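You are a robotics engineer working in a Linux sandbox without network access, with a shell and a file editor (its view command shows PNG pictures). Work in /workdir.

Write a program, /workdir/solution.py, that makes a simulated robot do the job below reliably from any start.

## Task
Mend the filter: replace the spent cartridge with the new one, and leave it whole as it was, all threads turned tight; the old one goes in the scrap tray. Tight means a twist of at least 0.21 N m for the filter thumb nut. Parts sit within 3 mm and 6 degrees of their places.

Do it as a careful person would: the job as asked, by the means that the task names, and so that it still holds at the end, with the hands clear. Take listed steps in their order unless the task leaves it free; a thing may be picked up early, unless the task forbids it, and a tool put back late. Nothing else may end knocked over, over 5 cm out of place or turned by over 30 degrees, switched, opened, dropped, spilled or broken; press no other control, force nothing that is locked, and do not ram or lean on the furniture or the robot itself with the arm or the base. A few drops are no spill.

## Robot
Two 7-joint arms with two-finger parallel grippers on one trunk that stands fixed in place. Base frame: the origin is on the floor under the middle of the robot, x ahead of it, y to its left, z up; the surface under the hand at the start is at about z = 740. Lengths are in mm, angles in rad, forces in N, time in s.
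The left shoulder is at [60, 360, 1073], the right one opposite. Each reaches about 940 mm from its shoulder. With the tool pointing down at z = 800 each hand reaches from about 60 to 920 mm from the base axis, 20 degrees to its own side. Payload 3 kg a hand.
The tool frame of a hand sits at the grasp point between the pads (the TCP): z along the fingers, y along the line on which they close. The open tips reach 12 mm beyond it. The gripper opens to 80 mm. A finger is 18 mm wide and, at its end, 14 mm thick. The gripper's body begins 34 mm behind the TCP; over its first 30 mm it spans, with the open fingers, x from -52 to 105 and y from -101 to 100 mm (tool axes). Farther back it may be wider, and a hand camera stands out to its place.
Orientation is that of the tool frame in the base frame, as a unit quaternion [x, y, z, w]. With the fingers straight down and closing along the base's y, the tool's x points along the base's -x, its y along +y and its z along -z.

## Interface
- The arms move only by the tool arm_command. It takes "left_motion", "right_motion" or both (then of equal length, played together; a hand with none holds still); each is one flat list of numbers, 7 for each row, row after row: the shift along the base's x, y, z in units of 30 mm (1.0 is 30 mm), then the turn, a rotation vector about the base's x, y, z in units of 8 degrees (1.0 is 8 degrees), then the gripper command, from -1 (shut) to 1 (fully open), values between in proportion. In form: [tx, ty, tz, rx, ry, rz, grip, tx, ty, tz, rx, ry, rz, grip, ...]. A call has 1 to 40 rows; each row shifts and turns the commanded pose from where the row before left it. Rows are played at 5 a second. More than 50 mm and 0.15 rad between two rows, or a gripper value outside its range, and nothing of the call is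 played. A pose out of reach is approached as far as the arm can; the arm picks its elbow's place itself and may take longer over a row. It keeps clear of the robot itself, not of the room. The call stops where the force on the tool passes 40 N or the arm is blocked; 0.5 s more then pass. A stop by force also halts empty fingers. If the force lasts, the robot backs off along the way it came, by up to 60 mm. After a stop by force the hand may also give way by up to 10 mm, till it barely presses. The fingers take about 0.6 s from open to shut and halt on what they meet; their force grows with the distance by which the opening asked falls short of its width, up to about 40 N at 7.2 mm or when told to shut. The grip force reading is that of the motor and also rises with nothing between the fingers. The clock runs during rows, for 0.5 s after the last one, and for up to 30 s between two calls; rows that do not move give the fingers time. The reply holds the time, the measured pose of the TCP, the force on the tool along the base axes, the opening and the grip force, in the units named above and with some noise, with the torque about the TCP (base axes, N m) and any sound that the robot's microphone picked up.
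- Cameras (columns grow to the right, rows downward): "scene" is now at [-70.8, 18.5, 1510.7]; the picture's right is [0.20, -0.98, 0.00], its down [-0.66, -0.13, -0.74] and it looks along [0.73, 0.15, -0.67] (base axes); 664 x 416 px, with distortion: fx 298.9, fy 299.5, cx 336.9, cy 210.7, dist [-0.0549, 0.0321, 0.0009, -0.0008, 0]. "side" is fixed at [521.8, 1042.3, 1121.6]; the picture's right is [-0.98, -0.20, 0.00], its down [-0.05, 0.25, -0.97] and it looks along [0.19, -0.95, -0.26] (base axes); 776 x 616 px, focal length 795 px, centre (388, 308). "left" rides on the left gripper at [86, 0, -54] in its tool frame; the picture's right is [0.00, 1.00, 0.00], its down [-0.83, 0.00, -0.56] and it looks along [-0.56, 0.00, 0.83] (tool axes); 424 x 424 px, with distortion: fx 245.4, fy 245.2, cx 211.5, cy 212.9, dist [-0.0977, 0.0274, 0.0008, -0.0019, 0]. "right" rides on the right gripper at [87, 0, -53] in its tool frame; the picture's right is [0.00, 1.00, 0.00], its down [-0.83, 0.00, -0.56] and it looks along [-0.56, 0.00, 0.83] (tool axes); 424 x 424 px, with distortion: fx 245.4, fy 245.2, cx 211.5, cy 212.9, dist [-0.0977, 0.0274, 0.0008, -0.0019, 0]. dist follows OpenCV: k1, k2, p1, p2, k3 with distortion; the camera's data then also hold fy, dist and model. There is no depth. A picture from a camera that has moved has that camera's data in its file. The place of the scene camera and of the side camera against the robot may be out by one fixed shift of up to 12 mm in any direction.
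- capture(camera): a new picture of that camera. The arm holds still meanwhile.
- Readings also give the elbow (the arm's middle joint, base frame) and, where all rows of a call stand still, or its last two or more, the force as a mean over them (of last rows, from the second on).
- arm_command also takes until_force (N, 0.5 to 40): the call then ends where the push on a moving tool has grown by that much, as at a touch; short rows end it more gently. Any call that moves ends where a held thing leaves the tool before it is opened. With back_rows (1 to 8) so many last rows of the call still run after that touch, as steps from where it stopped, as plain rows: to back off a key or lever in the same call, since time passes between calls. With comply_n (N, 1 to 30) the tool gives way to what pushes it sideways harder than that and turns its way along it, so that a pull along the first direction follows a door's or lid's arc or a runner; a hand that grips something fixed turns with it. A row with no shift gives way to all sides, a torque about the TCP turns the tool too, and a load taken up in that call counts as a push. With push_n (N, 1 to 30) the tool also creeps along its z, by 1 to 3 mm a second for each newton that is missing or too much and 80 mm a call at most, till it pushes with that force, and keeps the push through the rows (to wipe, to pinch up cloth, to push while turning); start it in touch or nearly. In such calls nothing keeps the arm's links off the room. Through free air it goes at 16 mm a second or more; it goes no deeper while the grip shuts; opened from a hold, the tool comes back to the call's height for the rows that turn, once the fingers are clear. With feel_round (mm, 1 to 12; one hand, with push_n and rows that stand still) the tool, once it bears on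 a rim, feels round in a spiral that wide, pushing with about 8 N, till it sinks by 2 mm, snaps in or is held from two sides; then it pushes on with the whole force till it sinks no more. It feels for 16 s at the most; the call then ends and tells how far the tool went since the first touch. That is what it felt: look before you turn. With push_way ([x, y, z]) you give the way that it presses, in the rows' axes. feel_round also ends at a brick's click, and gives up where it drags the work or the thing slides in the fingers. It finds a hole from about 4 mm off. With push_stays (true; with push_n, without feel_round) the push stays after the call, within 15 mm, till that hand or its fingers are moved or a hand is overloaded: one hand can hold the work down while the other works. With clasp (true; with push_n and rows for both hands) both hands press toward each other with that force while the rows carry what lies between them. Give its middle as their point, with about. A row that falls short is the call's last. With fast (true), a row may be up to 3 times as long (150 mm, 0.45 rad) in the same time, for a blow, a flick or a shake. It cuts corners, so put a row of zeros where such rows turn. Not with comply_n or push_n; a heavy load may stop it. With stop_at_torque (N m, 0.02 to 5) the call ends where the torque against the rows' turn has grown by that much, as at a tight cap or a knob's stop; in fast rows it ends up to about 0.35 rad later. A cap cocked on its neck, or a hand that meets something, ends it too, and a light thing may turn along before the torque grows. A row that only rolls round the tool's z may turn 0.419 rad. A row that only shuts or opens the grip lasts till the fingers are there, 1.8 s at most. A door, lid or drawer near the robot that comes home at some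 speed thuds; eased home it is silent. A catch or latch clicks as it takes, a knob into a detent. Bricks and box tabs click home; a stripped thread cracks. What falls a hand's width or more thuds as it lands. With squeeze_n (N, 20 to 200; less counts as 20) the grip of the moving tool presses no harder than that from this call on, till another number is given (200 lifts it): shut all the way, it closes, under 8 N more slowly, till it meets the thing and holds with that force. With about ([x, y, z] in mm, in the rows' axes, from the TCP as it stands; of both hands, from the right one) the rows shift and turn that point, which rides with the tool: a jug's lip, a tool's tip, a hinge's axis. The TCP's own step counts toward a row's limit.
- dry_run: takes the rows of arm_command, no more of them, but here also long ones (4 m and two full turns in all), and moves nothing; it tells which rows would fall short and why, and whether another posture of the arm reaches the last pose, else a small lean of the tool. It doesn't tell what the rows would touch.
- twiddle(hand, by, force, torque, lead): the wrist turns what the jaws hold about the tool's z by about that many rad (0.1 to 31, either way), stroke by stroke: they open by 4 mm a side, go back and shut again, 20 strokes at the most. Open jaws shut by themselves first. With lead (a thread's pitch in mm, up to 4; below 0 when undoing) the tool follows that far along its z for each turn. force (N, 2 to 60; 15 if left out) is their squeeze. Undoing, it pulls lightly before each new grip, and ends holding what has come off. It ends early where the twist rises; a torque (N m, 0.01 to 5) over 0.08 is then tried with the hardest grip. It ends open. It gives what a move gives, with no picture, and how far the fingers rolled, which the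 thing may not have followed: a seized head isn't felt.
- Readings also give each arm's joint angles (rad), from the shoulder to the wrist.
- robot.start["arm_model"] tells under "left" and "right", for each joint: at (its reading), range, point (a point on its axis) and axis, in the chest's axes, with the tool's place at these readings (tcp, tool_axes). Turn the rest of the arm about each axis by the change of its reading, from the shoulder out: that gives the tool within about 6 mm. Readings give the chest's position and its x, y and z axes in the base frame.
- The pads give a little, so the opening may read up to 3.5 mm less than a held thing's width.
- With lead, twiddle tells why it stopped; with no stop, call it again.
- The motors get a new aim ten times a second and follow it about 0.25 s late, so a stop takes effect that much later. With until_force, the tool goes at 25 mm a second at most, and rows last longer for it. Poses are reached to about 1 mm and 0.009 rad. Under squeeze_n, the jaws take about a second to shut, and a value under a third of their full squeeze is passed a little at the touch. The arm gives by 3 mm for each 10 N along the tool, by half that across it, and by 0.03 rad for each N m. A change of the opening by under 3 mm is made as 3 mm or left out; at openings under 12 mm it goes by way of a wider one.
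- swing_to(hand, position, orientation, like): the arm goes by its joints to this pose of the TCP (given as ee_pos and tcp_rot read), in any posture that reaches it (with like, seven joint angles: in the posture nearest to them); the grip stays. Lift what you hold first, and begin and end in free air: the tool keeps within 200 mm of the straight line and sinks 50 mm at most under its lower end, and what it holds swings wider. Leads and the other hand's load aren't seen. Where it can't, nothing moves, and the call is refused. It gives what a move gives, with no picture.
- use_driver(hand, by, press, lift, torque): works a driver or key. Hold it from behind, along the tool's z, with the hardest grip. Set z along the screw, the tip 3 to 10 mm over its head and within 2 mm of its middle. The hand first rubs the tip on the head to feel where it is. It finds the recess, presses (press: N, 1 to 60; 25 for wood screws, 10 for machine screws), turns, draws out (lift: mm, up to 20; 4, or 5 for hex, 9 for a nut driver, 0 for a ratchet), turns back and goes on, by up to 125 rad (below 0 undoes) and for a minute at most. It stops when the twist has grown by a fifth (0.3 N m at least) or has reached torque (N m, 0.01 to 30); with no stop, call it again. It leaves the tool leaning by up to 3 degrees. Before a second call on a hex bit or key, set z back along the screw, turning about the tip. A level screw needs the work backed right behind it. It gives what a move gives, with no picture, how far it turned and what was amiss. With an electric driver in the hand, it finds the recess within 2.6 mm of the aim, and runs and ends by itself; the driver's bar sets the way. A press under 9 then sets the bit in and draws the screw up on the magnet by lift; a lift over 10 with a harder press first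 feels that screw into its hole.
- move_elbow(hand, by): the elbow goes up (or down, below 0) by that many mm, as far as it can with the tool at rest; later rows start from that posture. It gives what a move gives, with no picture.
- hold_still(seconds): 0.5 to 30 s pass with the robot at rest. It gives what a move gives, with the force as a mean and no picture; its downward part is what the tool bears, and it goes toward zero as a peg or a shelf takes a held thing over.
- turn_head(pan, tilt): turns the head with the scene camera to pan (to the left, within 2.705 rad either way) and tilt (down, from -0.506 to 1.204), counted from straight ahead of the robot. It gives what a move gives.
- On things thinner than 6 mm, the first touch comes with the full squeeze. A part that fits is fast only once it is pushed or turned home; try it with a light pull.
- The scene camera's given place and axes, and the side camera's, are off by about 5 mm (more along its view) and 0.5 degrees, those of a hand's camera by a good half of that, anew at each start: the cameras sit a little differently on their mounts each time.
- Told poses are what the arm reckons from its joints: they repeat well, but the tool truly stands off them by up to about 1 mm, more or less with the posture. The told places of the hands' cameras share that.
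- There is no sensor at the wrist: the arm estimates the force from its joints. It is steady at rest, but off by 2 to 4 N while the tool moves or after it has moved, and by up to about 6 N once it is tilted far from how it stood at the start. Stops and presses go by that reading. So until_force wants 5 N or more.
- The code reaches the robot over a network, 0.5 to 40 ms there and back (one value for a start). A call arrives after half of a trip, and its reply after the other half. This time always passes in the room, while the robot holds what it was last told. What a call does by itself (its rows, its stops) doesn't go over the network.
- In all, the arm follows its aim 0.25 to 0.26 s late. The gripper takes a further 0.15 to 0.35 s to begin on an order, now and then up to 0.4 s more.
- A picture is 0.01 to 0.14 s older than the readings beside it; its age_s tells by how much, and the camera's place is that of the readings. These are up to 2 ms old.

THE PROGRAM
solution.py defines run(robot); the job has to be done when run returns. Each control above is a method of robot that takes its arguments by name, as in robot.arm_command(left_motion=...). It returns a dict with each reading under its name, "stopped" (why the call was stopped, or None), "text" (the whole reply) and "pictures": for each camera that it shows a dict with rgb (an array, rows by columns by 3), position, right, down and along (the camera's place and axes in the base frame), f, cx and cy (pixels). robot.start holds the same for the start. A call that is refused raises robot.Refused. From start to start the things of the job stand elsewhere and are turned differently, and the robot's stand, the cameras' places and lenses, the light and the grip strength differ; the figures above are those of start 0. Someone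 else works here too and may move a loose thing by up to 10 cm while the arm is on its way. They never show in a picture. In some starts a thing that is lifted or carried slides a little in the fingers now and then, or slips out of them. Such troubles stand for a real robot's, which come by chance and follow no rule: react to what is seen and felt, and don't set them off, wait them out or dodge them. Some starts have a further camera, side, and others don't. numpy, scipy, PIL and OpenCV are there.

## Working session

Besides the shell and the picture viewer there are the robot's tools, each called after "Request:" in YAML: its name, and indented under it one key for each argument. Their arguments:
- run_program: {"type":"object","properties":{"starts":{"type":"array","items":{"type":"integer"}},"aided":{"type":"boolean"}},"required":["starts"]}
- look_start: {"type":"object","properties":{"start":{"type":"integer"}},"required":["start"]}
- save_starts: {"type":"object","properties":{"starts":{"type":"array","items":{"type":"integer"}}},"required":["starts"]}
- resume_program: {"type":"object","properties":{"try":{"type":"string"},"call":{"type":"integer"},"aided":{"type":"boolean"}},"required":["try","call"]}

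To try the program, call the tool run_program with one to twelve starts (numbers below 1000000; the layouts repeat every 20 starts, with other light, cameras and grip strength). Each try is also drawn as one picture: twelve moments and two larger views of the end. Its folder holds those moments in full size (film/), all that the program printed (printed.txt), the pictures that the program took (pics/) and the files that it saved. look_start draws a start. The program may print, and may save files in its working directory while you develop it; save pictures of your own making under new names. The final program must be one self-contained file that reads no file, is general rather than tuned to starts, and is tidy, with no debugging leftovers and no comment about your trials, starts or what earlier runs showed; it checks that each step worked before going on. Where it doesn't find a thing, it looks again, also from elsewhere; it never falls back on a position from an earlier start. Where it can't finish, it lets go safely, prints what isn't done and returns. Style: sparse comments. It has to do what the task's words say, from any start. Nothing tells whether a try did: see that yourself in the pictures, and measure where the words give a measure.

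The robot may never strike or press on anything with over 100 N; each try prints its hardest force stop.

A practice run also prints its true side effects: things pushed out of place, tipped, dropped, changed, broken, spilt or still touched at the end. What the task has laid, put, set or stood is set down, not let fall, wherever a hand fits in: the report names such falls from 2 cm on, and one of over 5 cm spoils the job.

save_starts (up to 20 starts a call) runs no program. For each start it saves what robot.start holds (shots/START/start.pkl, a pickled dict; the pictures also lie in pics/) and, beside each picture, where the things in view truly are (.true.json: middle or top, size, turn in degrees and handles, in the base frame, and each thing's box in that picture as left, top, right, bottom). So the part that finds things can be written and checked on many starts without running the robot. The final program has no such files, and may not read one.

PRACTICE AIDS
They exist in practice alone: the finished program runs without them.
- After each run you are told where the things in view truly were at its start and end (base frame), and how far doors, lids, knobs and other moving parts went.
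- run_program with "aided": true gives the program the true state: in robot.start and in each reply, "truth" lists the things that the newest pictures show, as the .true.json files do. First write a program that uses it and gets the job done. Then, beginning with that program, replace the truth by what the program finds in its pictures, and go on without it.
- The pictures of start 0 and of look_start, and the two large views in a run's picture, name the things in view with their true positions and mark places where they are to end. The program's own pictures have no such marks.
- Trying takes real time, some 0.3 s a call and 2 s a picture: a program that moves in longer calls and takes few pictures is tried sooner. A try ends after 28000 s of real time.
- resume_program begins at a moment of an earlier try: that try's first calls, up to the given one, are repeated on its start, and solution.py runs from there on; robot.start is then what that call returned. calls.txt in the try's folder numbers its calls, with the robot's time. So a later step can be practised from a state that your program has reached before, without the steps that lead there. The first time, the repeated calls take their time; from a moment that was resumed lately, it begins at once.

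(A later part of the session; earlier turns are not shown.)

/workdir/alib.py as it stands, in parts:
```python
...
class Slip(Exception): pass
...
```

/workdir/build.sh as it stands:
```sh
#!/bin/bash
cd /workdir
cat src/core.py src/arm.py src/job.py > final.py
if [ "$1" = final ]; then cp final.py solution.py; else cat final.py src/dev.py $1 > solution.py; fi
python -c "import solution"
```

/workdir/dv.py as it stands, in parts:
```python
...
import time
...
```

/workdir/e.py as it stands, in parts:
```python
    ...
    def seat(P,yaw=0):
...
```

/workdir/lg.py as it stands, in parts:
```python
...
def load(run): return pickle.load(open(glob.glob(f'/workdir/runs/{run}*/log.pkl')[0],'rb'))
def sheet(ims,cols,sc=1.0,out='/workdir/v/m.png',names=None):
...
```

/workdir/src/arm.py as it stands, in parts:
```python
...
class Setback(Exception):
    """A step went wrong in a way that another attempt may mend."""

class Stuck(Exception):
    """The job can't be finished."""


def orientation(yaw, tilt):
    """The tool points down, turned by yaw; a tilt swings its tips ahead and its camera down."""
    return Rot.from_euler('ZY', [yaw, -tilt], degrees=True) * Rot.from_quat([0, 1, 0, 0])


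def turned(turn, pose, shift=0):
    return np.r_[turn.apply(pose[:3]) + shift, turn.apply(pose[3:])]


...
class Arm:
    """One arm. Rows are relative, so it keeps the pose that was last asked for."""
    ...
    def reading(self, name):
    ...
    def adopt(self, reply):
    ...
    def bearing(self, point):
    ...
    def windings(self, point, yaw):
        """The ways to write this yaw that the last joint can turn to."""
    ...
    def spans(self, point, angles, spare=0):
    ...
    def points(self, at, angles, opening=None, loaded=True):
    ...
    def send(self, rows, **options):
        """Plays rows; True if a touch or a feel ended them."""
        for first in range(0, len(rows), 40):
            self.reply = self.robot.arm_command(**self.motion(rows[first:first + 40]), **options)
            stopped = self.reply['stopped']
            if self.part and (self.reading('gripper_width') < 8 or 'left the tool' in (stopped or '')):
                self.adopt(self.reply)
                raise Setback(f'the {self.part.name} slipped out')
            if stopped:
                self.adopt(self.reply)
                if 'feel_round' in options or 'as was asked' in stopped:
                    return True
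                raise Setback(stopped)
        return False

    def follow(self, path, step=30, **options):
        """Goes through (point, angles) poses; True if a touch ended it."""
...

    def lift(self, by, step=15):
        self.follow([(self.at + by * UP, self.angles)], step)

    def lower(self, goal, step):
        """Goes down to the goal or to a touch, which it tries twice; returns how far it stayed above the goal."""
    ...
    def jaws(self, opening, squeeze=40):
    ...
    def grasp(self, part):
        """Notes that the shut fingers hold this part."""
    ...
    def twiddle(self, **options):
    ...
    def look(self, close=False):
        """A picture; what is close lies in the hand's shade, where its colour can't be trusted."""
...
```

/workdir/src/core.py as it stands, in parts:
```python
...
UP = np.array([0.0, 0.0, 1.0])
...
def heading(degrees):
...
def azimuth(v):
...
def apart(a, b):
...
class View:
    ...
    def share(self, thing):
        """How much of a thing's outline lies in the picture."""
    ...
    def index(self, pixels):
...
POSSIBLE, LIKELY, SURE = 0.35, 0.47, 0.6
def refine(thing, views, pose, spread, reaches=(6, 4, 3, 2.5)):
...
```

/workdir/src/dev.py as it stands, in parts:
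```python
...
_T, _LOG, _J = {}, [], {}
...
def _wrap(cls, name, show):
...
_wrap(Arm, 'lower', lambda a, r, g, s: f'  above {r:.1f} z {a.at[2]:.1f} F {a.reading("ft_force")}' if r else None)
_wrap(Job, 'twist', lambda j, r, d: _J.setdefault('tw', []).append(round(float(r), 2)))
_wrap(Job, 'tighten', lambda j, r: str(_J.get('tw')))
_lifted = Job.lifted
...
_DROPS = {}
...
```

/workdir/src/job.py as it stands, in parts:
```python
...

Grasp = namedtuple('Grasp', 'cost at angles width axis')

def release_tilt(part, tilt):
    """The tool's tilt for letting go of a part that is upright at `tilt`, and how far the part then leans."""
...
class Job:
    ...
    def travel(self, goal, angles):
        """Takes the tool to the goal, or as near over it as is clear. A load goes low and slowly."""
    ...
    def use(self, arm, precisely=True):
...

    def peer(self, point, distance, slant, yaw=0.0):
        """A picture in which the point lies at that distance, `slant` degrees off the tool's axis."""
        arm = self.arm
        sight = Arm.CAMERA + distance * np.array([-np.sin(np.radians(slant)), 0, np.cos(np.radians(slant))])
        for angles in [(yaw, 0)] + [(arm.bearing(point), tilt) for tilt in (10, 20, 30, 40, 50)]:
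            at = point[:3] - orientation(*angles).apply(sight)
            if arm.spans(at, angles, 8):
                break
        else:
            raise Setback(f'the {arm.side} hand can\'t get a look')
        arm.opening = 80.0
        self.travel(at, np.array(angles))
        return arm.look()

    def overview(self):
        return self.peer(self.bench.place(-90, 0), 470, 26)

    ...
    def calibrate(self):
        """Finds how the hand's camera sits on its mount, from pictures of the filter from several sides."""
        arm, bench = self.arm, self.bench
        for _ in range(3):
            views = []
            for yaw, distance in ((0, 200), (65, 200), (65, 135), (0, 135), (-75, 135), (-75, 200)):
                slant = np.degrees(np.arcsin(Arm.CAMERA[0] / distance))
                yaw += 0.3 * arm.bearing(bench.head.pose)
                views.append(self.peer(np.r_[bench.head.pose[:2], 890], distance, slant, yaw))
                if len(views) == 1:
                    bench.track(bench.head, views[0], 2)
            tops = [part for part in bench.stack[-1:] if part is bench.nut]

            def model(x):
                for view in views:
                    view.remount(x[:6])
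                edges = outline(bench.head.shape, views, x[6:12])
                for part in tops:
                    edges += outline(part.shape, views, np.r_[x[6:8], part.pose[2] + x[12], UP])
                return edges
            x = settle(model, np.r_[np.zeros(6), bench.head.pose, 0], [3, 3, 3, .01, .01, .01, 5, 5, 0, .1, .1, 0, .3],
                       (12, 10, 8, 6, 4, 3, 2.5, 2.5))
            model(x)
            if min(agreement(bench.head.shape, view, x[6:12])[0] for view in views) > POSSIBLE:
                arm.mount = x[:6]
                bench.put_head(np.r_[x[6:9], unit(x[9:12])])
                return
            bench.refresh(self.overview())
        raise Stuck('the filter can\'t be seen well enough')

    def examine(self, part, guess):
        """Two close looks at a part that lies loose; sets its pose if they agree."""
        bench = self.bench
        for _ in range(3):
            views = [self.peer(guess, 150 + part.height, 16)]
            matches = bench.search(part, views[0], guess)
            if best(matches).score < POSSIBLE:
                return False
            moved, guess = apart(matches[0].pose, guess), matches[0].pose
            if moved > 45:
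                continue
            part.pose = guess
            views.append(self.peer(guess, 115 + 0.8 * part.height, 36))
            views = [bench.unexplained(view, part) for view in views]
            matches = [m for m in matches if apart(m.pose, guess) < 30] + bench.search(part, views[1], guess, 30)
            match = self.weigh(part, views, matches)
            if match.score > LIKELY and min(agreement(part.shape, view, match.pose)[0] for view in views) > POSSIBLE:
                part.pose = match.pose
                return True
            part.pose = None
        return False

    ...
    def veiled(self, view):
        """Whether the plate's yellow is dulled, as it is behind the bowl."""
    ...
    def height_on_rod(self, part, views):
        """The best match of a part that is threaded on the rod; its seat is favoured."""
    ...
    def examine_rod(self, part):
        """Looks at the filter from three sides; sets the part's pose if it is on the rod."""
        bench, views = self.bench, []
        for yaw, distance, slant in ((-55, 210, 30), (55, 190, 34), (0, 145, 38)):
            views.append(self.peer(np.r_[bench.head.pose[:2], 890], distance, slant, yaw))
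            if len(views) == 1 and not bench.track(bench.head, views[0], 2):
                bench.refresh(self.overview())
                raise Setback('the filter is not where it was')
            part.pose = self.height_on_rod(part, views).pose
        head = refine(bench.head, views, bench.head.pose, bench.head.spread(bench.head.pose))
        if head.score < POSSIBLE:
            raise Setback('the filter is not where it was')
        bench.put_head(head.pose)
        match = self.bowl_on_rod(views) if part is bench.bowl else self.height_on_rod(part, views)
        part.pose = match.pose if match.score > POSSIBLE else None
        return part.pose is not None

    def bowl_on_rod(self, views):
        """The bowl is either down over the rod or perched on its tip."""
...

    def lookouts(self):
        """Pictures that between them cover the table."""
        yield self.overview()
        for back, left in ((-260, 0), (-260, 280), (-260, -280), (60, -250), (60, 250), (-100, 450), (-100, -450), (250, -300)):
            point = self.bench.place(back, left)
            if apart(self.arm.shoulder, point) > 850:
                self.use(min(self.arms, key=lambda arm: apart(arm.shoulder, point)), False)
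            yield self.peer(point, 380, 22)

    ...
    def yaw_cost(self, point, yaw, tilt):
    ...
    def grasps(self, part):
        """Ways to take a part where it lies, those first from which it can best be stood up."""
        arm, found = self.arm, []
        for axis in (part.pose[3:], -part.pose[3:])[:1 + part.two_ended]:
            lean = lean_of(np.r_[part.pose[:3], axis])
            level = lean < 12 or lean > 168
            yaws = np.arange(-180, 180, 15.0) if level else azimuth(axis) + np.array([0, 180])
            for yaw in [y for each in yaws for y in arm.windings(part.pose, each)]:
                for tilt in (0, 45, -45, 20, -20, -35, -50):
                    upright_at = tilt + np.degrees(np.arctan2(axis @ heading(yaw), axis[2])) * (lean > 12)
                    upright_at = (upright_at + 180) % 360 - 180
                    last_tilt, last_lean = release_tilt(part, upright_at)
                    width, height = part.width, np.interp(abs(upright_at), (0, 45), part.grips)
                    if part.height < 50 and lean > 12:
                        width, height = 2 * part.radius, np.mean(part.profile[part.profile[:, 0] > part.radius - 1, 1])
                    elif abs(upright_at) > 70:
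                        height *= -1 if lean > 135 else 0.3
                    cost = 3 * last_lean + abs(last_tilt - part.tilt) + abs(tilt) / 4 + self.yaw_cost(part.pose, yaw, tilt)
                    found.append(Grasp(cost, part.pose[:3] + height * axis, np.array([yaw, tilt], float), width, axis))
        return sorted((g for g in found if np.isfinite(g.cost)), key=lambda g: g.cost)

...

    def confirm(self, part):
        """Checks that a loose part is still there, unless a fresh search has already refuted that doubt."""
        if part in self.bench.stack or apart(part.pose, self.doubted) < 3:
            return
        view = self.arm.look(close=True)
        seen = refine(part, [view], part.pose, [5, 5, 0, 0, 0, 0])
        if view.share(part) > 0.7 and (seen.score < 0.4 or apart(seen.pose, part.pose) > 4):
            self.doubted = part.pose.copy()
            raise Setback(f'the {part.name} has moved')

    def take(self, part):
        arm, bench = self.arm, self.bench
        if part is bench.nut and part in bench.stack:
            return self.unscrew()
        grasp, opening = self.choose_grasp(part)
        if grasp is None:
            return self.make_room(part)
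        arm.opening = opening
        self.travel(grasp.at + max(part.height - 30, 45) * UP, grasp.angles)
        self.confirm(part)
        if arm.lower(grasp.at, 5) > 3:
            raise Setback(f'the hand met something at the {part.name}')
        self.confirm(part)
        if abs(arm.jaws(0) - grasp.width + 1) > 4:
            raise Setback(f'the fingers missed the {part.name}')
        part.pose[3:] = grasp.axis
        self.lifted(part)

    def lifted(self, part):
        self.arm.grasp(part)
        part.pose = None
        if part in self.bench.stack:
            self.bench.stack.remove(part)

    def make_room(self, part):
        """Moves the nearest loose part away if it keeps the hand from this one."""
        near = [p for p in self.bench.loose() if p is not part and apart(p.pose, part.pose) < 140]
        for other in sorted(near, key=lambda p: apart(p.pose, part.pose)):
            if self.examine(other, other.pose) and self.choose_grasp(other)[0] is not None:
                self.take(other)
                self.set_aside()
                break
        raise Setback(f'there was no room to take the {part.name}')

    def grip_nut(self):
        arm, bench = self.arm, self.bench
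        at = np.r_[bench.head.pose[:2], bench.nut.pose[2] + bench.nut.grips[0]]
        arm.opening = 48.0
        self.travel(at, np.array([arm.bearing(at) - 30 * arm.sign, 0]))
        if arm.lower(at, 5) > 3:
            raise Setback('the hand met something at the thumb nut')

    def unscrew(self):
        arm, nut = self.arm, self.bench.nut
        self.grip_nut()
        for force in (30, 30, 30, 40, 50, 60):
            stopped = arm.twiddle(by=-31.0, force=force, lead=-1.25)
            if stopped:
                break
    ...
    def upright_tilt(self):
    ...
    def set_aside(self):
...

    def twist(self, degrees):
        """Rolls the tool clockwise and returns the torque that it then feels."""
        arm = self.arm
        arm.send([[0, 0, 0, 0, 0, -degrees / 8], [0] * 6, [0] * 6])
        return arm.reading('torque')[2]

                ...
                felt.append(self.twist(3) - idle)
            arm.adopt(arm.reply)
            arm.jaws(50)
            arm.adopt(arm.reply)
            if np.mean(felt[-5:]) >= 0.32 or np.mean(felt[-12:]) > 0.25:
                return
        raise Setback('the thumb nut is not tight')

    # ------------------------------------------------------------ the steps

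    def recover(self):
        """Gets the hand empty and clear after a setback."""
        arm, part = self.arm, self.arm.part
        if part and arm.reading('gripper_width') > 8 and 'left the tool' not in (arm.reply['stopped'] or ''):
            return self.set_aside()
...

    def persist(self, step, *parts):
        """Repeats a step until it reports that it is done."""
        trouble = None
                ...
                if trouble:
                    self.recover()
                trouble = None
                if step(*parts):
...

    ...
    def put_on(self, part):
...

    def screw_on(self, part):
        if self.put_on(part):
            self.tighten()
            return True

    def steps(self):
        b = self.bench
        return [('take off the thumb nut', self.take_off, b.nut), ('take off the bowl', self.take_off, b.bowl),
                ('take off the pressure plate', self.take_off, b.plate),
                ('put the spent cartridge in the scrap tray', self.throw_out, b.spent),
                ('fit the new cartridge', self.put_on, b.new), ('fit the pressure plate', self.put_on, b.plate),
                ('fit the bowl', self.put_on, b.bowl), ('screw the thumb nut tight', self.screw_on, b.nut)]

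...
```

View /workdir/v/m.png

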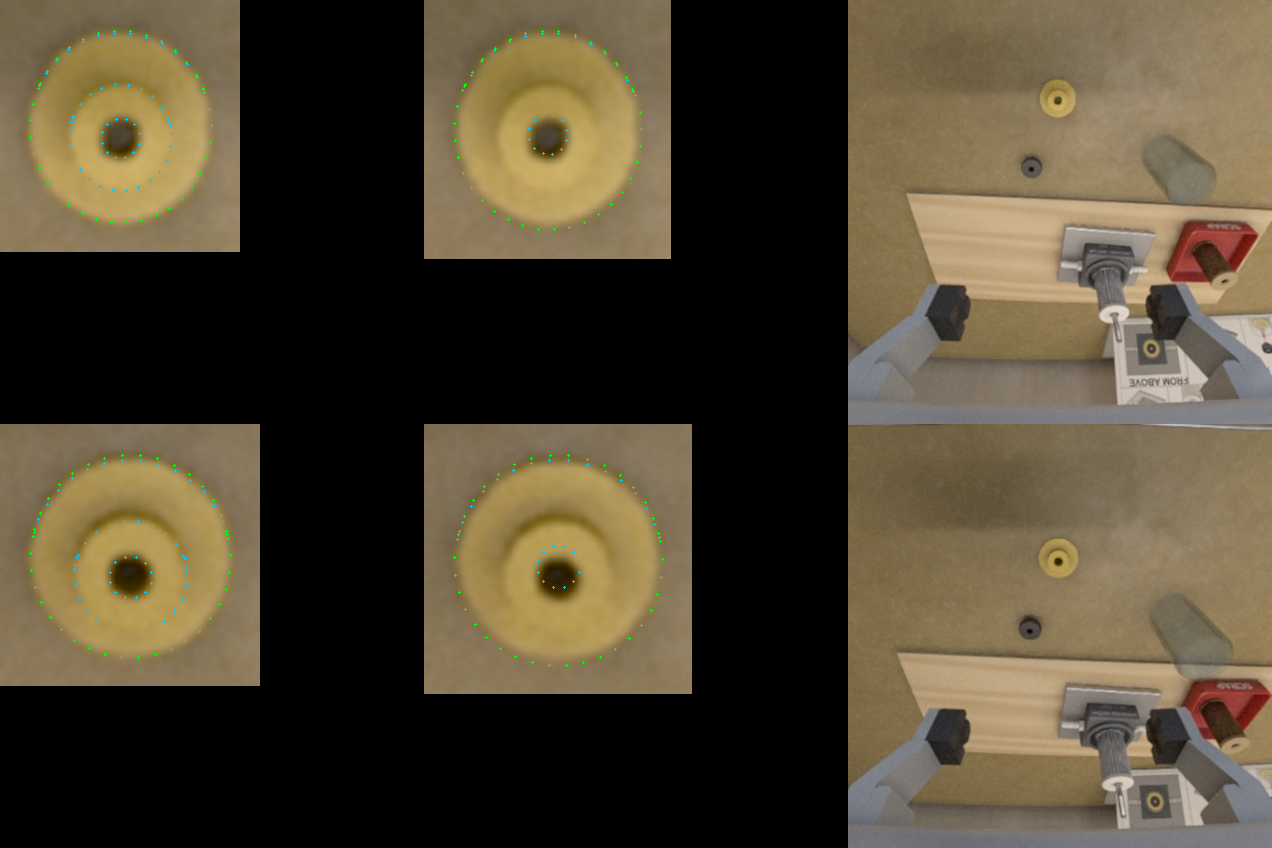

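```bash
cd /workdir && python - <<'E'
s=open('src/arm.py').read()
s=s.replace('''class Stuck(Exception):''','''class Slip(Setback):
    def __init__(self, part):
        super().__init__(f'the {part.name} slipped out')
        self.part = part


class Stuck(Exception):''')
old=s[s.index("def orientation(yaw, tilt):"):s.index("def turned(turn")]
new='''def orientation(yaw, tilt, bank=0):
    """The tool points down, turned by yaw; a tilt swings its tips ahead and its camera down, a bank to the left."""
    return Rot.from_euler('XZY', [bank, yaw, -tilt], degrees=True) * Rot.from_quat([0, 1, 0, 0])


'''
s=s.replace(old,new)
s=s.replace('''                self.adopt(self.reply)
                raise Setback(f'the {self.part.name} slipped out')
''','''                self.adopt(self.reply)
                lost, self.part = self.part, None
                raise Slip(lost)
''')
open('src/arm.py','w').write(s)

s=open('src/job.py').read()
old=s[s.index("    def peer(self, point, distance, slant, yaw=0.0):"):s.index("    def overview(self):")]
new='''    def peer(self, point, distance, slant, yaws=(0,)):
        """A picture of the point from that distance and slant, at the first yaw that leaves the hand clear."""
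        arm, options = self.arm, []
        arm.opening = 80.0
        ways = [(yaw, 0) for yaw in yaws if yaw in arm.windings(point, yaw)]
        for yaw, tilt in ways + [(arm.bearing(point), tilt) for tilt in (10, 20, 30, 40, 50)]:
            off = np.radians(max(slant - tilt, min(slant, 28)))
            sight = Arm.CAMERA + distance * np.array([-np.sin(off), 0, np.cos(off)])
            at = point[:3] - orientation(yaw, tilt).apply(sight)
            rise = max(self.bench.rise(arm.points(at, (yaw, tilt)), 13, 19), 0)
            if arm.spans(at + rise * UP, (yaw, tilt), 8):
                options.append((rise + len(options) + 3 * tilt, at, np.array([yaw, tilt], float)))
        if not options:
            raise Setback(f'the {arm.side} hand can\\'t get a look')
        self.travel(*min(options, key=lambda option: option[0])[1:])
        return arm.look()

'''
s=s.replace(old,new)
s=s.replace("distance, slant, yaw))\n                if len(views) == 1:","distance, slant, [yaw]))\n                if len(views) == 1:")
s=s.replace("890], distance, slant, yaw))\n            if len(views) == 1 and not","890], distance, slant, [yaw]))\n            if len(views) == 1 and not")
s=s.replace("views.append(self.peer(guess, 115 + 0.8 * part.height, 36))","views.append(self.peer(guess, 112 + 0.8 * part.height, 44, (0, 30, -30, 60, -60, 90, -90)))")
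old=s[s.index("        match = self.bowl_on_rod(views) if part"):s.index("    def lookouts(self):")]
new='''        if part is bench.bowl:
            part.pose = self.seat_bowl() if sum(self.veiled(view) for view in views) > 1 else None
        else:
            match = self.height_on_rod(part, views)
            part.pose = match.pose if match.score > POSSIBLE else None
        return part.pose is not None

    def seat_bowl(self):
        """Feels for the top of the clear bowl. If it hangs on the rod's tip, centres it and lets it down."""
        arm, bench, bowl = self.arm, self.bench, self.bench.bowl
        seated = bowl.pose = bench.seated(bowl)
        top, axis = seated[2] + bowl.height / 2, seated[:3] * [1, 1, 0]
        for across in (0, 90, 0, 90, 0):
            angles = np.array([arm.bearing(seated) - across * arm.sign, 0])
            spot = axis - 18 * heading(angles[0]) + (top + 12 - 8) * UP
            self.travel(spot + 105 * UP, angles)
            arm.jaws(6)
            excess = arm.lower(spot, 5) - 8
            arm.lift(30)
            arm.jaws(80)
            if excess < 3:
                return seated if excess > -4 else None
            grip = axis + (seated[2] + bowl.grips[0]) * UP
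            arm.follow([(np.r_[axis[:2], arm.at[2]], angles)])
            arm.lower(grip + excess * UP, 5)
            arm.jaws(0, 20)
            arm.lower(grip, 1.5)
            arm.jaws(80)
            arm.lift(50)
        raise Setback('the bowl hangs askew on the rod')

'''
s=s.replace(old,new)
old=s[s.index("            level = lean < 12 or lean > 168"):s.index("        return sorted((g for g in found")]
new='''            level = lean < 12 or lean > 155
            yaws = np.arange(-180, 180, 15.0) if level else azimuth(axis) + np.array([0, 180])
            for yaw in [y for each in yaws for y in arm.windings(part.pose, each)]:
                if lean > 155:
                    at = part.pose[:3] + part.grips[0] * UP
                    cost = 400 + self.yaw_cost(part.pose, yaw, 0)
                    found += [Grasp(cost, at, np.array([yaw, 0.0]), 2 * part.radius, axis)] * (not part.two_ended)
                    continue
                for tilt in (0, 45, -45, 20, -20, -35, -50):
                    upright_at = tilt + np.degrees(np.arctan2(axis @ heading(yaw), axis[2])) * (lean > 12)
                    last_tilt, last_lean = release_tilt(part, upright_at)
                    width, height = part.width, np.interp(abs(upright_at), (0, 45), part.grips)
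                    if part.height < 50 and lean > 12:
                        width, height = 2 * part.radius, np.mean(part.profile[part.profile[:, 0] > part.radius - 1, 1])
                    elif abs(upright_at) > 70:
                        height *= 0.3
                    cost = 3 * last_lean + abs(last_tilt - part.tilt) + abs(tilt) / 4 + self.yaw_cost(part.pose, yaw, tilt)
                    found.append(Grasp(cost, part.pose[:3] + height * axis, np.array([yaw, tilt], float), width, axis))
'''
s=s.replace(old,new)
old=s[s.index("    def confirm(self, part):"):s.index("    def take(self, part):")]
new='''    def confirm(self, part):
        """Checks that a part is still there, unless a fresh search has already refuted that doubt."""
        thing = self.bench.head if part in self.bench.stack else part
        if apart(thing.pose, self.doubted) < 3:
            return
        view = self.arm.look(close=thing is part)
        seen = refine(thing, [view], thing.pose, [5, 5, 0, 0, 0, 0])
        if view.share(thing) > 0.7 and (seen.score < 0.4 or apart(seen.pose, thing.pose) > 4):
            self.doubted = thing.pose.copy()
            raise Setback(f'the {thing.name} has moved')

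'''
s=s.replace(old,new)
s=s.replace('''            raise Setback(f'the hand met something at the {part.name}')
        self.confirm(part)
''','''            raise Setback(f'the hand met something at the {part.name}')
        if part not in bench.stack:
            self.confirm(part)
''')
s=s.replace('''        part.pose[3:] = grasp.axis
        self.lifted(part)
''','''        part.pose[3:] = grasp.axis
        self.lifted(part)
        if abs(self.upright_tilt()) > 150:
            self.turn_over()

    def turn_over(self):
        """Passes the held part to the other hand, which takes it by its other end."""
        giver, part = self.arm, self.arm.part
        taker, = (arm for arm in self.arms if arm is not giver)
        yaws = {giver: -90.0 * giver.sign, taker: 0.0}

        def pose(arm, distance, bank):
            return np.array([430.0, distance * arm.sign, 985.0]), np.array([yaws[arm], 0, -bank * arm.sign])
        for self.arm in (giver, taker):
            self.travel(pose(self.arm, 220, 0)[0], np.array([yaws[self.arm], 0]))
        try:
            taker.opening = min(part.width + 26, 80)
            giver.follow([pose(giver, 160, 90), pose(giver, giver.hold[2], 90)], 25)
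            taker.follow([pose(taker, 160, 90), pose(taker, part.grips[0] + 35, 90)], 25)
            if taker.follow([pose(taker, part.grips[0], 90)], 5, until_force=12) or abs(taker.jaws(0) - part.width) > 5:
                taker.jaws(80)
                raise Setback(f'the {part.name} could not be passed on')
            part.pose = turned(giver.turn, giver.hold, giver.at)
            taker.grasp(part)
            part.pose = None
            giver.jaws(80)
        finally:
            self.arm, idle = (giver, taker) if giver.part else (taker, giver)
            for arm in (idle, self.arm):
                arm.unbank(pose(arm, 160, 90), pose(arm, 220, 0))
            self.arm, busy = idle, self.arm
            self.use(busy, False)
''')
old=s[s.index("    def twist(self, degrees):"):s.index("    # ------------------------------------------------------------ the steps")]
new='''    def run_down(self):
        """Screws the nut on until it bears; True if it is then at its seat."""
        arm, nut = self.arm, self.bench.nut
        self.grip_nut()
        for _ in range(5):
            if arm.twiddle(by=31.0, force=30, lead=1.25, torque=0.33):
                break
        arm.jaws(50)
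        if not self.examine_rod(nut):
            raise Setback('the thumb nut is not on the rod')
        return nut.pose[2] - nut.seat <= 2

    def twist(self):
        """Rolls the tool a little clockwise and returns the torque that it then feels."""
        self.arm.send([[0, 0, 0, 0, 0, -2.5 / 8]])
        return self.arm.reading('torque')[2]

    def pull_tight(self):
        """A last firm stroke; True if the nut resists it with more than the twist that the task asks for."""
        arm = self.arm
        self.grip_nut()
        idle = np.mean([self.twist() for _ in range(8)][1:])
        arm.jaws(0, 200)
        felt = [self.twist() - idle for _ in range(6)]
        while len(felt) < 14 and np.mean(felt[-5:]) < TIGHT:
            felt.append(self.twist() - idle)
        arm.jaws(50)
        arm.adopt(arm.reply)
        return np.mean(felt[-5:]) >= TIGHT

'''
s=s.replace(old,new)
s=s.replace("Grasp = namedtuple(","TIGHT = 0.25  # N m, a margin over the 0.21 that is asked for\nGrasp = namedtuple(")
old=s[s.index("    def recover(self):"):s.index("    def persist(self, step")]
new='''    def recover(self, setback=None):
        """Gets the hand empty and clear."""
        arm = self.arm
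        if arm.part:
            return self.set_aside()
        slip = isinstance(setback, Slip)
        arm.jaws(80 if slip else min(max(arm.opening, arm.reading('gripper_width') + 16), 80))
        arm.lift(max(min(990 - arm.at[2], 150), 0), 15)
        if slip and apart(arm.at, self.bench.head.pose) < 50:
            self.bench.stack.append(setback.part)

'''
s=s.replace(old,new)
s=s.replace("                    self.recover()\n                trouble = None","                    self.recover(trouble)\n                trouble = None")
old=s[s.index("    def screw_on(self, part):"):s.index("    def steps(self):")]
new='''    def screw_on(self, part):
        if not self.put_on(part):
            return False
        if self.run_down():
            return self.pull_tight()
        self.persist(self.take_off, part)
        self.persist(self.take_off, self.bench.bowl)
        self.persist(self.put_on, self.bench.bowl)
        return False

'''
s=s.replace(old,new)
s=s.replace("('screw the thumb nut tight', self.screw_on, b.nut)]","('screw the thumb nut tight', self.screw_on, b.nut),\n                ('see that the spent cartridge is still in the tray', self.throw_out, b.spent)]")
open('src/job.py','w').write(s)

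s=open('src/arm.py').read()
s=s.replace('''    def lift(self, by, step=15):''','''    def unbank(self, clear, upright):
        """Draws a level hand back and points it down again, even if its load slips meanwhile."""
        try:
            self.follow([clear, upright], 25)
        except Slip:
            self.follow([upright], 25)
        self.angles = self.angles[:2]

    def lift(self, by, step=15):''')
open('src/arm.py','w').write(s)
s=open('src/dev.py').read()
s=s.replace("_wrap(Job, 'twist', lambda j, r, d: _J.setdefault('tw', []).append(round(float(r), 2)))","_wrap(Job, 'twist', lambda j, r: _J.setdefault('tw', []).append(round(float(r), 2)))")
s=s.replace("_wrap(Job, 'tighten', lambda j, r: str(_J.get('tw')))","_wrap(Job, 'pull_tight', lambda j, r: f\"{r} {_J.pop('tw')}\")\n_wrap(Job, 'turn_over', lambda j, r: f'{j.arm.side} {j.arm.hold}')")
open('src/dev.py','w').write(s)
E
cat > drops1.py <<'E'
_DROPS.update({('thumb nut',1):(30,90),('pressure plate',1):(50,110),('bowl',1):(130,200),('spent cartridge',1):(130,190)})
E
./build.sh drops1.py
```

```text
(no output)
```

Request:
run_program:
  starts: [13,14,15,16]
  aided: true

```text
start 13: the program ran to its end; ended at 1660 s after 840 calls; force stops 0; side effects: wf spent was dropped, not set down; picture: runs/016_start13/film.png
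truly, at the start (base frame, mm): filter head middle [755.0, 90.0, 828.0], turned -96.0 degrees; new cartridge middle [706.0, -124.0, 786.0], turned -141.0 degrees; pressure plate middle [755.0, 90.0, 874.0], turned -96.0 degrees; filter bowl middle [755.0, 90.0, 840.0], turned -96.0 degrees; filter thumb nut middle [755.0, 90.0, 896.0], turned -96.0 degrees; spent cartridge middle [755.0, 90.0, 828.0], turned -96.0 degrees; scrap top [708.0, 286.0, 753.0], turned -92.0 degrees; scrap tray middle [708.0, 286.0, 764.0], turned -92.0 degrees
truly, at the end (base frame, mm): filter head middle [755.0, 90.0, 828.0], turned -96.0 degrees; new cartridge middle [706.0, -123.0, 786.0], turned -141.0 degrees; pressure plate middle [471.0, 175.0, 748.0], turned -91.0 degrees; filter bowl middle [565.0, 13.0, 789.0], turned -97.0 degrees; filter thumb nut middle [559.0, -167.0, 748.0], turned 0.0 degrees; spent cartridge middle [596.0, 199.0, 761.0], turned -170.0 degrees; scrap top [725.0, 289.0, 753.0], turned -89.0 degrees
Setback: the thumb nut slipped out
Setback: the bowl slipped out
Setback: the pressure plate slipped out
Setback: the spent cartridge slipped out
Setback: the fingers missed the spent cartridge
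Setback: the left hand can't get a look
Setback: the left hand can't get a look
Setback: the left hand can't get a look
Setback: the left hand can't get a look
Setback: the left hand can't get a look
Setback: the left hand can't get a look
Setback: the left hand can't get a look
Setback: the left hand can't get a look
Setback: there was no room to take the spent cartridge
Setback: the left hand can't get a look
Stopped, because the left hand can't get a look. Not done: put the spent cartridge in the scrap tray; fit the new cartridge; fit the pressure plate; fit the bowl; screw the thumb nut tight; see that the spent cartridge is still in the tray
cpu 248 pics 334

start 14: the program ran to its end; ended at 1066 s after 511 calls; force stops 2, the hardest at 56 N; side effects: wf nut on the floor; picture: runs/016_start14/film.png
truly, at the start (base frame, mm): filter head middle [606.0, -15.0, 828.0], turned -82.0 degrees; new cartridge middle [601.0, -238.0, 786.0], turned -61.0 degrees; pressure plate middle [606.0, -15.0, 874.0], turned -82.0 degrees; filter bowl middle [606.0, -15.0, 840.0], turned -82.0 degrees; filter thumb nut middle [606.0, -15.0, 896.0], turned -82.0 degrees; spent cartridge middle [606.0, -15.0, 828.0], turned -82.0 degrees; scrap top [604.0, 203.0, 753.0], turned -90.0 degrees; scrap tray middle [604.0, 203.0, 764.0], turned -90.0 degrees; label middle [558.0, 635.0, 815.0], turned -90.0 degrees
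truly, at the end (base frame, mm): filter head middle [606.0, -15.0, 828.0], turned -82.0 degrees; new cartridge middle [601.0, -238.0, 786.0], turned -61.0 degrees; pressure plate middle [606.0, -15.0, 874.0], turned -82.0 degrees; filter bowl middle [606.0, -15.0, 840.0], turned -82.0 degrees; filter thumb nut middle [526.0, 327.0, 15.0], turned 119.0 degrees; spent cartridge middle [606.0, -15.0, 828.0], turned -82.0 degrees; scrap top [604.0, 203.0, 753.0], turned -90.0 degrees
truly, parts that move: mailer right lid wing turns from 90 (shut) to 0 (open) degrees: 0 at the start, 0 to 0 on the way, 0 at the end; mailer right inner wall turns from 90 (shut) to 0 (open) degrees: -0 at the start, -0 to -0 on the way, -0 at the end; mailer right back ear turns from 90 (shut) to 0 (open) degrees: 0 at the start, 0 to 0 on the way, 0 at the end; mailer right wall top turns from 90 (shut) to 0 (open) degrees: -0 at the start, -0 to -0 on the way, -0 at the end; mailer right outer wall turns from 90 (shut) to 0 (open) degrees: -0 at the start, -0 to -0 on the way, -0 at the end; mailer right front ear turns from 90 (shut) to 0 (open) degrees: -0 at the start, -0 to -0 on the way, -0 at the end; mailer lid turns from 90 (shut) to 0 (open) degrees: -0 at the start, -0 to -0 on the way, -0 at the end; mailer tuck flap turns from 90 (shut) to 0 (open) degrees: -0 at the start, -0 to -0 on the way, -0 at the end
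Setback: the thumb nut slipped out
Setback: the left hand can't get a look
Setback: the left arm fell short
Setback: stopped in row 5 (left hand): the force on the tool passed its limit at 51 N (the readings are from after the stop); the commanded pose is now the measured one
Setback: the left hand can't get a look
Setback: the left arm fell short
Setback: the left hand can't get a look
Setback: the left arm fell short
Setback: stopped in row 5 (left hand): the force on the tool passed its limit at 56 N (the readings are from after the stop); the commanded pose is now the measured one
Setback: the left arm fell short
Setback: the left hand can't get a look
Setback: the left hand can't get a look
Stopped, because the left hand can't get a look. Not done: take off the thumb nut; take off the bowl; take off the pressure plate; put the spent cartridge in the scrap tray; fit the new cartridge; fit the pressure plate; fit the bowl; screw the thumb nut tight; see that the spent cartridge is still in the tray
cpu 191 pics 221

start 15: the program ran to its end; ended at 801 s after 338 calls; force stops 0; side effects: wf plate on the floor; picture: runs/016_start15/film.png
truly, at the start (base frame, mm): filter head middle [644.0, -29.0, 828.0], turned -78.0 degrees; new cartridge middle [625.0, -210.0, 786.0], turned -116.0 degrees; pressure plate middle [644.0, -29.0, 874.0], turned -78.0 degrees; filter bowl middle [644.0, -29.0, 840.0], turned -78.0 degrees; filter thumb nut middle [644.0, -29.0, 896.0], turned -78.0 degrees; spent cartridge middle [644.0, -29.0, 828.0], turned -78.0 degrees; scrap top [602.0, 153.0, 753.0], turned -91.0 degrees; scrap tray middle [602.0, 153.0, 764.0], turned -91.0 degrees; filter parts board middle [638.0, -48.0, 744.0], turned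 -91.0 degrees; water filter leaflet middle [895.0, 203.0, 873.0], turned -92.0 degrees
truly, at the end (base frame, mm): filter head middle [643.0, -29.0, 828.0], turned -78.0 degrees; new cartridge middle [625.0, -210.0, 786.0], turned -116.0 degrees; pressure plate middle [-622.0, 851.0, 8.0], turned 153.0 degrees; filter bowl middle [420.0, -187.0, 789.0], turned -50.0 degrees; filter thumb nut middle [397.0, 35.0, 748.0], turned 55.0 degrees; spent cartridge middle [643.0, -28.0, 828.0], turned -77.0 degrees; scrap top [602.0, 153.0, 753.0], turned -91.0 degrees
Setback: the thumb nut slipped out
Setback: the bowl slipped out
Setback: there was no room to take the bowl
Setback: the pressure plate slipped out
Setback: the right arm fell short
Setback: the right arm fell short
Setback: the right arm fell short
Setback: the right arm fell short
Setback: the right arm fell short
Setback: the right arm fell short
Setback: the right arm fell short
Setback: the right arm fell short
Setback: the right arm fell short
Setback: the right arm fell short
Setback: the right arm fell short
Stopped, because the right arm fell short. Not done: take off the pressure plate; put the spent cartridge in the scrap tray; fit the new cartridge; fit the pressure plate; fit the bowl; screw the thumb nut tight; see that the spent cartridge is still in the tray
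cpu 127 pics 119

start 16: the program ran to its end; ended at 312 s after 84 calls; force stops 0; side effects: none; picture: runs/016_start16/film.png
truly, at the start (base frame, mm): filter head middle [690.0, -85.0, 828.0], turned -78.0 degrees; new cartridge middle [577.0, -273.0, 786.0], turned -99.0 degrees; pressure plate middle [690.0, -85.0, 874.0], turned -78.0 degrees; filter bowl middle [690.0, -85.0, 840.0], turned -78.0 degrees; filter thumb nut middle [690.0, -85.0, 896.0], turned -78.0 degrees; spent cartridge middle [690.0, -85.0, 828.0], turned -78.0 degrees; scrap top [639.0, 140.0, 753.0], turned -87.0 degrees; scrap tray middle [639.0, 140.0, 764.0], turned -87.0 degrees
truly, at the end (base frame, mm): filter head middle [689.0, -85.0, 828.0], turned -78.0 degrees; new cartridge middle [577.0, -273.0, 786.0], turned -99.0 degrees; pressure plate middle [689.0, -85.0, 874.0], turned -78.0 degrees; filter bowl middle [689.0, -85.0, 840.0], turned -78.0 degrees; filter thumb nut middle [634.0, -102.0, 768.0], turned 162.0 degrees; spent cartridge middle [689.0, -85.0, 828.0], turned -78.0 degrees; scrap top [639.0, 140.0, 753.0], turned -87.0 degrees
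Setback: the thumb nut slipped out
Setback: the right hand can't get a look
Setback: the right hand can't get a look
Setback: the right hand can't get a look
Setback: the right hand can't get a look
Setback: the right hand can't get a look
Setback: the right hand can't get a look
Setback: the right hand can't get a look
Setback: the right hand can't get a look
Setback: the right hand can't get a look
Setback: the right hand can't get a look
Setback: the right hand can't get a look
Stopped, because the right hand can't get a look. Not done: take off the thumb nut; take off the bowl; take off the pressure plate; put the spent cartridge in the scrap tray; fit the new cartridge; fit the pressure plate; fit the bowl; screw the thumb nut tight; see that the spent cartridge is still in the tray
cpu 41 pics 25
```

```bash
cd /workdir; grep -h -i -E "left the tool|slipped|lost" runs/00[1-9]*/printed.txt | cut -c1-220 | head -20; for s in 13 14 15 16; do echo == $s; grep -v -E "height_on|weigh|check_hold" runs/016_start$s/dev.txt | sed -n '4,36p' | cut -c1-170; done
```

```text
STOP t 231.3 [711.8, 112.9, 958.7] F [-0.7, -0.2, -0.2] T [-0.07, -0.09, -0.01] w 0.0 29.2 ['stops so far: 1, the hardest at 40 N', 'stopped in row 5 (left hand): the held thing left the tool; the commanded pose is now t
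high t 231.3 [711.8, 112.9, 958.7] F [-0.7, -0.2, -0.2] T [-0.07, -0.09, -0.01] w 0.0 29.2 ['stops so far: 1, the hardest at 40 N', 'stopped in row 5 (left hand): the held thing left the tool; the commanded pose is now t
SLIP t 247.4 [388.0, 282.6, 1006.3] F [0.4, -0.2, 0.9] w 37.1 ['heard: thud', 'stopped in row 1 (left hand): the held thing left the tool; the comman']
   truth slipped filter bowl [375.0, 325.0, 769.0] -168.0 90 in hand [ -13.3   42.7 -261.3]
SLIP t 208.4 [393.1, 135.3, 939.7] F [-1.2, -0.7, -0.4] w 0.0 ['heard: thud', 'stopped in row 11 (left hand): the held thing left the tool; the comma']
   truth slipped filter thumb nut [425.0, 135.0, 748.0] -63.0 0 in hand [ 3.220e+01 -2.000e-01 -2.824e+02]
SLIP t 243.7 [639.8, 125.3, 1007.9] F [-1.4, -0.5, 1.1] w 47.2 ['stopped in row 8 (left hand): the held thing left the tool; the comman']
   truth slipped filter bowl [640.0, 123.0, 863.0] -80.0 8 in hand [   0.4   -2.2 -166.9]
== 13
[   232] placing   [569.3 177.9 754.5] [ 0.  -0.3]
[   232] INJECTED drop of thumb nut [669.0, 130.2, 889.2]
Setback: the thumb nut slipped out
[   247] examine #14 True thumb nut [633.8 119.7 757. ] lean 0 az 0 err [-0.2 -0.3  0. ] true tilt 0
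[   247] choose_grasp   left [633.8 119.7 763.5] [0. 0.] open 54
[   254] placing   [569.4 177.9 754.6] [0.  0.1]
[   263] lower   above 7.8 z 754.4 F [-0.2  0.4 -0.7]
[   284] lower   above 8.1 z 900.1 F [ 1.9  2.2 -1.1]
[   287] examine_rod #19 True bowl [754.7  90.2 839.5] lean 0 az 0 err [-1.3  1.2 -0.5] true tilt 0 head [754.7  90.2]
[   287] choose_grasp   left [754.7  90.2 876. ] [0. 0.] open 80
[   293] placing   [564.   13.  824.9] [0. 0.]
[   296] INJECTED drop of bowl [686.5, 63.1, 959.8]
Setback: the bowl slipped out
[   309] examine #22 False bowl: none
[   329] lower   above 13.5 z 905.5 F [ 1.4  2.2 -0.3]
[   341] lower   above 5.9 z 881.9 F [ 1.3  1.2 -0.7]
[   356] lower   above 14.8 z 906.8 F [0.6 0.3 0.8]
[   368] lower   above 5.6 z 881.6 F [-0.1  1.9 -0.4]
[   383] lower   above 8.2 z 900.2 F [1.4 1.9 0.2]
[   385] examine_rod #25 True bowl [754.6  89.8 839.5] lean 0 az 0 err [-0.4  0.8 -0.5] true tilt 0 head [754.6  89.8]
[   385] choose_grasp   left [754.6  89.8 876. ] [0. 0.] open 80
[   392] placing   [564.   13.  824.9] [ 0.  -0.1]
[   405] lower   above 8.1 z 825.0 F [ 1.1  0.6 -1.2]
[   417] examine_rod #29 True pressure plate [754.8  90.  874. ] lean 0 az 0 err [0.8 1.  0. ] true tilt 0 head [754.8  90. ]
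[   417] choose_grasp   left [754.8  90.  886. ] [0. 0.] open 50
[   423] placing   [478.6 150.8 760. ] [ 0. -0.]
[   424] INJECTED drop of pressure plate [699.5, 103.0, 920.3]
Setback: the pressure plate slipped out
[   437] examine #33 True pressure plate [470.6 175.3 748. ] lean 0 az 0 err [-0.4  0.3  0. ] true tilt 0
[   447] examine_rod #36 True spent cartridge [755.   89.6 828.5] lean 0 az 0 err [-1.  -0.4  0.5] true tilt 0 head [755.   89.6]
[   447] choose_grasp   left [755.   89.6 856.4] [-15.  45.] open 68
[   454] placing   [703.2 284.4 818.9] [ 0.  45.1]
[   456] INJECTED drop of spent cartridge [717.1, 134.7, 941.6]
== 14
[   214] placing   [428.1  76.1 754.5] [ 0.  -0.7]
[   215] INJECTED drop of thumb nut [558.9, 9.9, 919.1]
Setback: the thumb nut slipped out
[   218]   stop: arm_command None [558.9, 9.9, 919.2] [1.8, -0.1, -1.1] ['heard: thud, thud, thud']
[   250] calibrate left [-2.1 -2.8 -0.7] [0.03, -0.14, -0.24] filter head [605.9 -15.3 749. ] lean 90 az 98 err [ -0.1  -0.3 -79. ] true tilt 0
[   261] examine #21 False thumb nut: none
Setback: the left hand can't get a look
[   290] examine #27 False thumb nut: none
[   300] examine #29 False thumb nut: none
[   310] examine_rod #32 False thumb nut: none head [606.  -15.4]
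[   333] examine #38 False thumb nut: none
[   344] examine #42 False thumb nut: none
[   362] examine #47 False thumb nut: none
[   373] examine #53 False thumb nut: none
Setback: the left arm fell short
[   410] examine #60 False thumb nut: none
[   416] examine #63 False thumb nut: none
[   428] examine_rod #66 False thumb nut: none head [606.1 -15.3]
[   459] examine #73 False thumb nut: none
[   469] examine #76 False thumb nut: none
[   484]   stop: arm_command stopped in row 5 (left hand): the force on the tool passed its limit at 51 N (the readings are from after the stop); the commanded pose is no
Setback: stopped in row 5 (left hand): the force on the tool passed its limit at 51 N (the readings are from after the stop); the commanded pose is now the measured one
[   511] examine #84 False thumb nut: none
[   521] examine #87 False thumb nut: none
[   533] examine_rod #90 False thumb nut: none head [605.7 -15.3]
[   551] examine #95 False thumb nut: none
Setback: the left hand can't get a look
[   567] examine #97 False thumb nut: none
[   572] examine #99 False thumb nut: none
[   584] examine_rod #102 False thumb nut: none head [606.  -15.3]
[   593] examine #104 False thumb nut: none
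[   602] examine #107 False thumb nut: none
[   621] examine #112 False thumb nut: none
== 15
[   214] placing   [428.5  68.1 754.5] [ 0.  -0.2]
[   215] INJECTED drop of thumb nut [583.5, -2.6, 890.4]
Setback: the thumb nut slipped out
[   232] examine #14 True thumb nut [413.2  30.  748. ] lean 0 az 0 err [-1.8 -0.   0. ] true tilt 0
[   253] lower   above 8.0 z 900.0 F [-1.6  0.3  1.2]
[   255] examine_rod #17 True bowl [642.6 -28.4 839.5] lean 0 az 0 err [-0.4 -0.4 -0.5] true tilt 0 head [642.6 -28.4]
[   255] choose_grasp   right [642.6 -28.4 876. ] [0. 0.] open 80
[   262] placing   [ 454.6 -127.5  825. ] [ 0. -0.]
[   264] INJECTED drop of bowl [556.9, -74.1, 935.5]
Setback: the bowl slipped out
[   275] examine #21 True bowl [431.6  11.8 769. ] lean 90 az 77 err [-0.4  0.8  0. ] true tilt 90
[   275] choose_grasp   right none
[   279] examine #23 True thumb nut [396.1  35.6 748. ] lean 0 az 0 err [-0.9  0.6  0. ] true tilt 0
[   279] choose_grasp   right none
Setback: there was no room to take the bowl
[   290] examine #26 True bowl [432.   11.4 769. ] lean 90 az -103 err [0.  0.4 0. ] true tilt 90
[   290] choose_grasp   right [430.    2.8 769.6] [77.  0.] open 80
[   300] placing   [ 464.1 -112.5  769.9] [180.   -0.1]
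[   311] lower   above 10.0 z 771.9 F [-3.4 -0.2 -0.3]
[   326] examine #31 True bowl [ 454.8 -116.2  769. ] lean 90 az -1 err [-0.2  1.8  0. ] true tilt 90
[   326] choose_grasp   right [ 485.1 -116.7  769. ] [ -0.9 -50. ] open 80
[   334] placing   [ 455.3 -112.4  818.9] [15. 40.]
[   346] lower   above 7.9 z 818.8 F [-1.7 -0.9  1.3]
[   364] examine #39 True bowl [ 419.9 -187.   788.5] lean 0 az 0 err [-0.1 -0.  -0.5] true tilt 0
[   374] examine_rod #42 True pressure plate [643.1 -28.5 874. ] lean 0 az 0 err [0.1 0.5 0. ] true tilt 0 head [643.1 -28.5]
[   374] choose_grasp   right [643.1 -28.5 886. ] [0. 0.] open 50
[   380] placing   [429.7 128.  760. ] [ 0. -0.]
[   381] INJECTED drop of pressure plate [598.5, 4.9, 920.2]
Setback: the pressure plate slipped out
[   382]   stop: arm_command None [597.9, 5.0, 920.5] [-1.4, 1.1, 0.1] ['heard: thud, thud']
[   394] examine #45 False pressure plate: none
[   404] examine_rod #48 False pressure plate: none head [642.9 -28.7]
Setback: the right arm fell short
== 16
[   228] placing   [ 486.  -148.7  754.5] [ 0.  -0.2]
[   229] INJECTED drop of thumb nut [646.5, -98.6, 921.8]
Setback: the thumb nut slipped out
[   247] examine_rod #14 False thumb nut: none head [689.4 -85.5]
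Setback: the right hand can't get a look
Setback: the right hand can't get a look
Setback: the right hand can't get a look
Setback: the right hand can't get a look
Setback: the right hand can't get a look
Setback: the right hand can't get a look
Setback: the right hand can't get a look
Setback: the right hand can't get a look
Setback: the right hand can't get a look
Setback: the right hand can't get a look
Setback: the right hand can't get a look
Stopped, because the right hand can't get a look. Not done: take off the thumb nut; take off the bowl; take off the pressure plate; put the spent cartridge in the scrap t
cpu 41 pics 25
```

```bash
cd /workdir && grep -v -E "height_on|check_hold" runs/016_start13/dev.txt | sed -n '37,70p' | cut -c1-170; grep -v -E "height_on|check_hold" runs/016_start13/dev.txt | grep -B6 -A3 "no room"| cut -c1-170; grep dry runs/016_start15/dev.txt | head -3; cat > t21.py <<'E'
from dv import *
from core import *
ims=[];names=[]
for run,idx in (('016_start16',(11,15,16)),('016_start13',(37,38,39,40,41,42))):
    L=load(run)
    for i in idx: ims.append(L[i]['pic']['rgb']); names.append(f"{i} {L[i]['tag'][:30]}")
sheet(ims,3,1,names=names)
E
python t21.py
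```

```text
[   454] placing   [703.2 284.4 818.9] [ 0.  45.1]
[   456] INJECTED drop of spent cartridge [717.1, 134.7, 941.6]
Setback: the spent cartridge slipped out
[   470] weigh   0.44 lean 90
[   474] weigh   0.44 lean 90
[   477] weigh   0.43 lean 90
[   477] examine #44 False spent cartridge: none
[   486] examine_rod #47 False spent cartridge: none head [754.7  90.1]
[   498] weigh   0.28 lean 90
[   503] weigh   0.47 lean 86
[   503] examine #52 True spent cartridge [665.7 285.8 792.7] lean 86 az 94 err [69.7 86.8 31.7] true tilt 90
[   503] choose_grasp   left [667.4 262.4 791.1] [-85.8 -50. ] open 68
Setback: the fingers missed the spent cartridge
[   526] weigh   0.43 lean 90
[   529] weigh   0.45 lean 90
[   532] weigh   0.43 lean 90
[   532] examine #61 False spent cartridge: none
[   542] examine_rod #64 False spent cartridge: none head [754.5  90.1]
[   552] weigh   0.46 lean 90
[   555] weigh   0.42 lean 90
[   558] weigh   0.42 lean 90
[   558] examine #71 False spent cartridge: none
[   578] weigh   0.46 lean 90
[   581] weigh   0.45 lean 90
[   584] weigh   0.41 lean 90
[   584] examine #79 False spent cartridge: none
[   607] examine #81 False spent cartridge: none
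[   616] examine #83 False spent cartridge: none
Setback: the left hand can't get a look
[   652] examine #88 False spent cartridge: none
[   656] examine #89 False spent cartridge: none
[   664] examine_rod #92 False spent cartridge: none head [754.2  89.5]
[   675] weigh   0.46 lean 90
[   677] examine #96 False spent cartridge: none
[  1509] weigh   0.48 lean 0
[  1509] examine #299 True thumb nut [556.4 176.9 748. ] lean 0 az 0 err [-0.6 -0.1  0. ] true tilt 0
[  1509] choose_grasp   left [556.4 176.9 754.5] [0. 0.] open 40
[  1509] choose_grasp   left [556.4 176.9 754.5] [0. 0.] open 40
[  1515] placing   [ 558.1 -166.9  754.3] [0.  0.1]
[  1527] lower   above 7.6 z 753.9 F [1.5 1.5 1.1]
Setback: there was no room to take the spent cartridge
[  1542] weigh   0.44 lean 90
[  1546] weigh   0.44 lean 90
[  1549] weigh   0.45 lean 90
```

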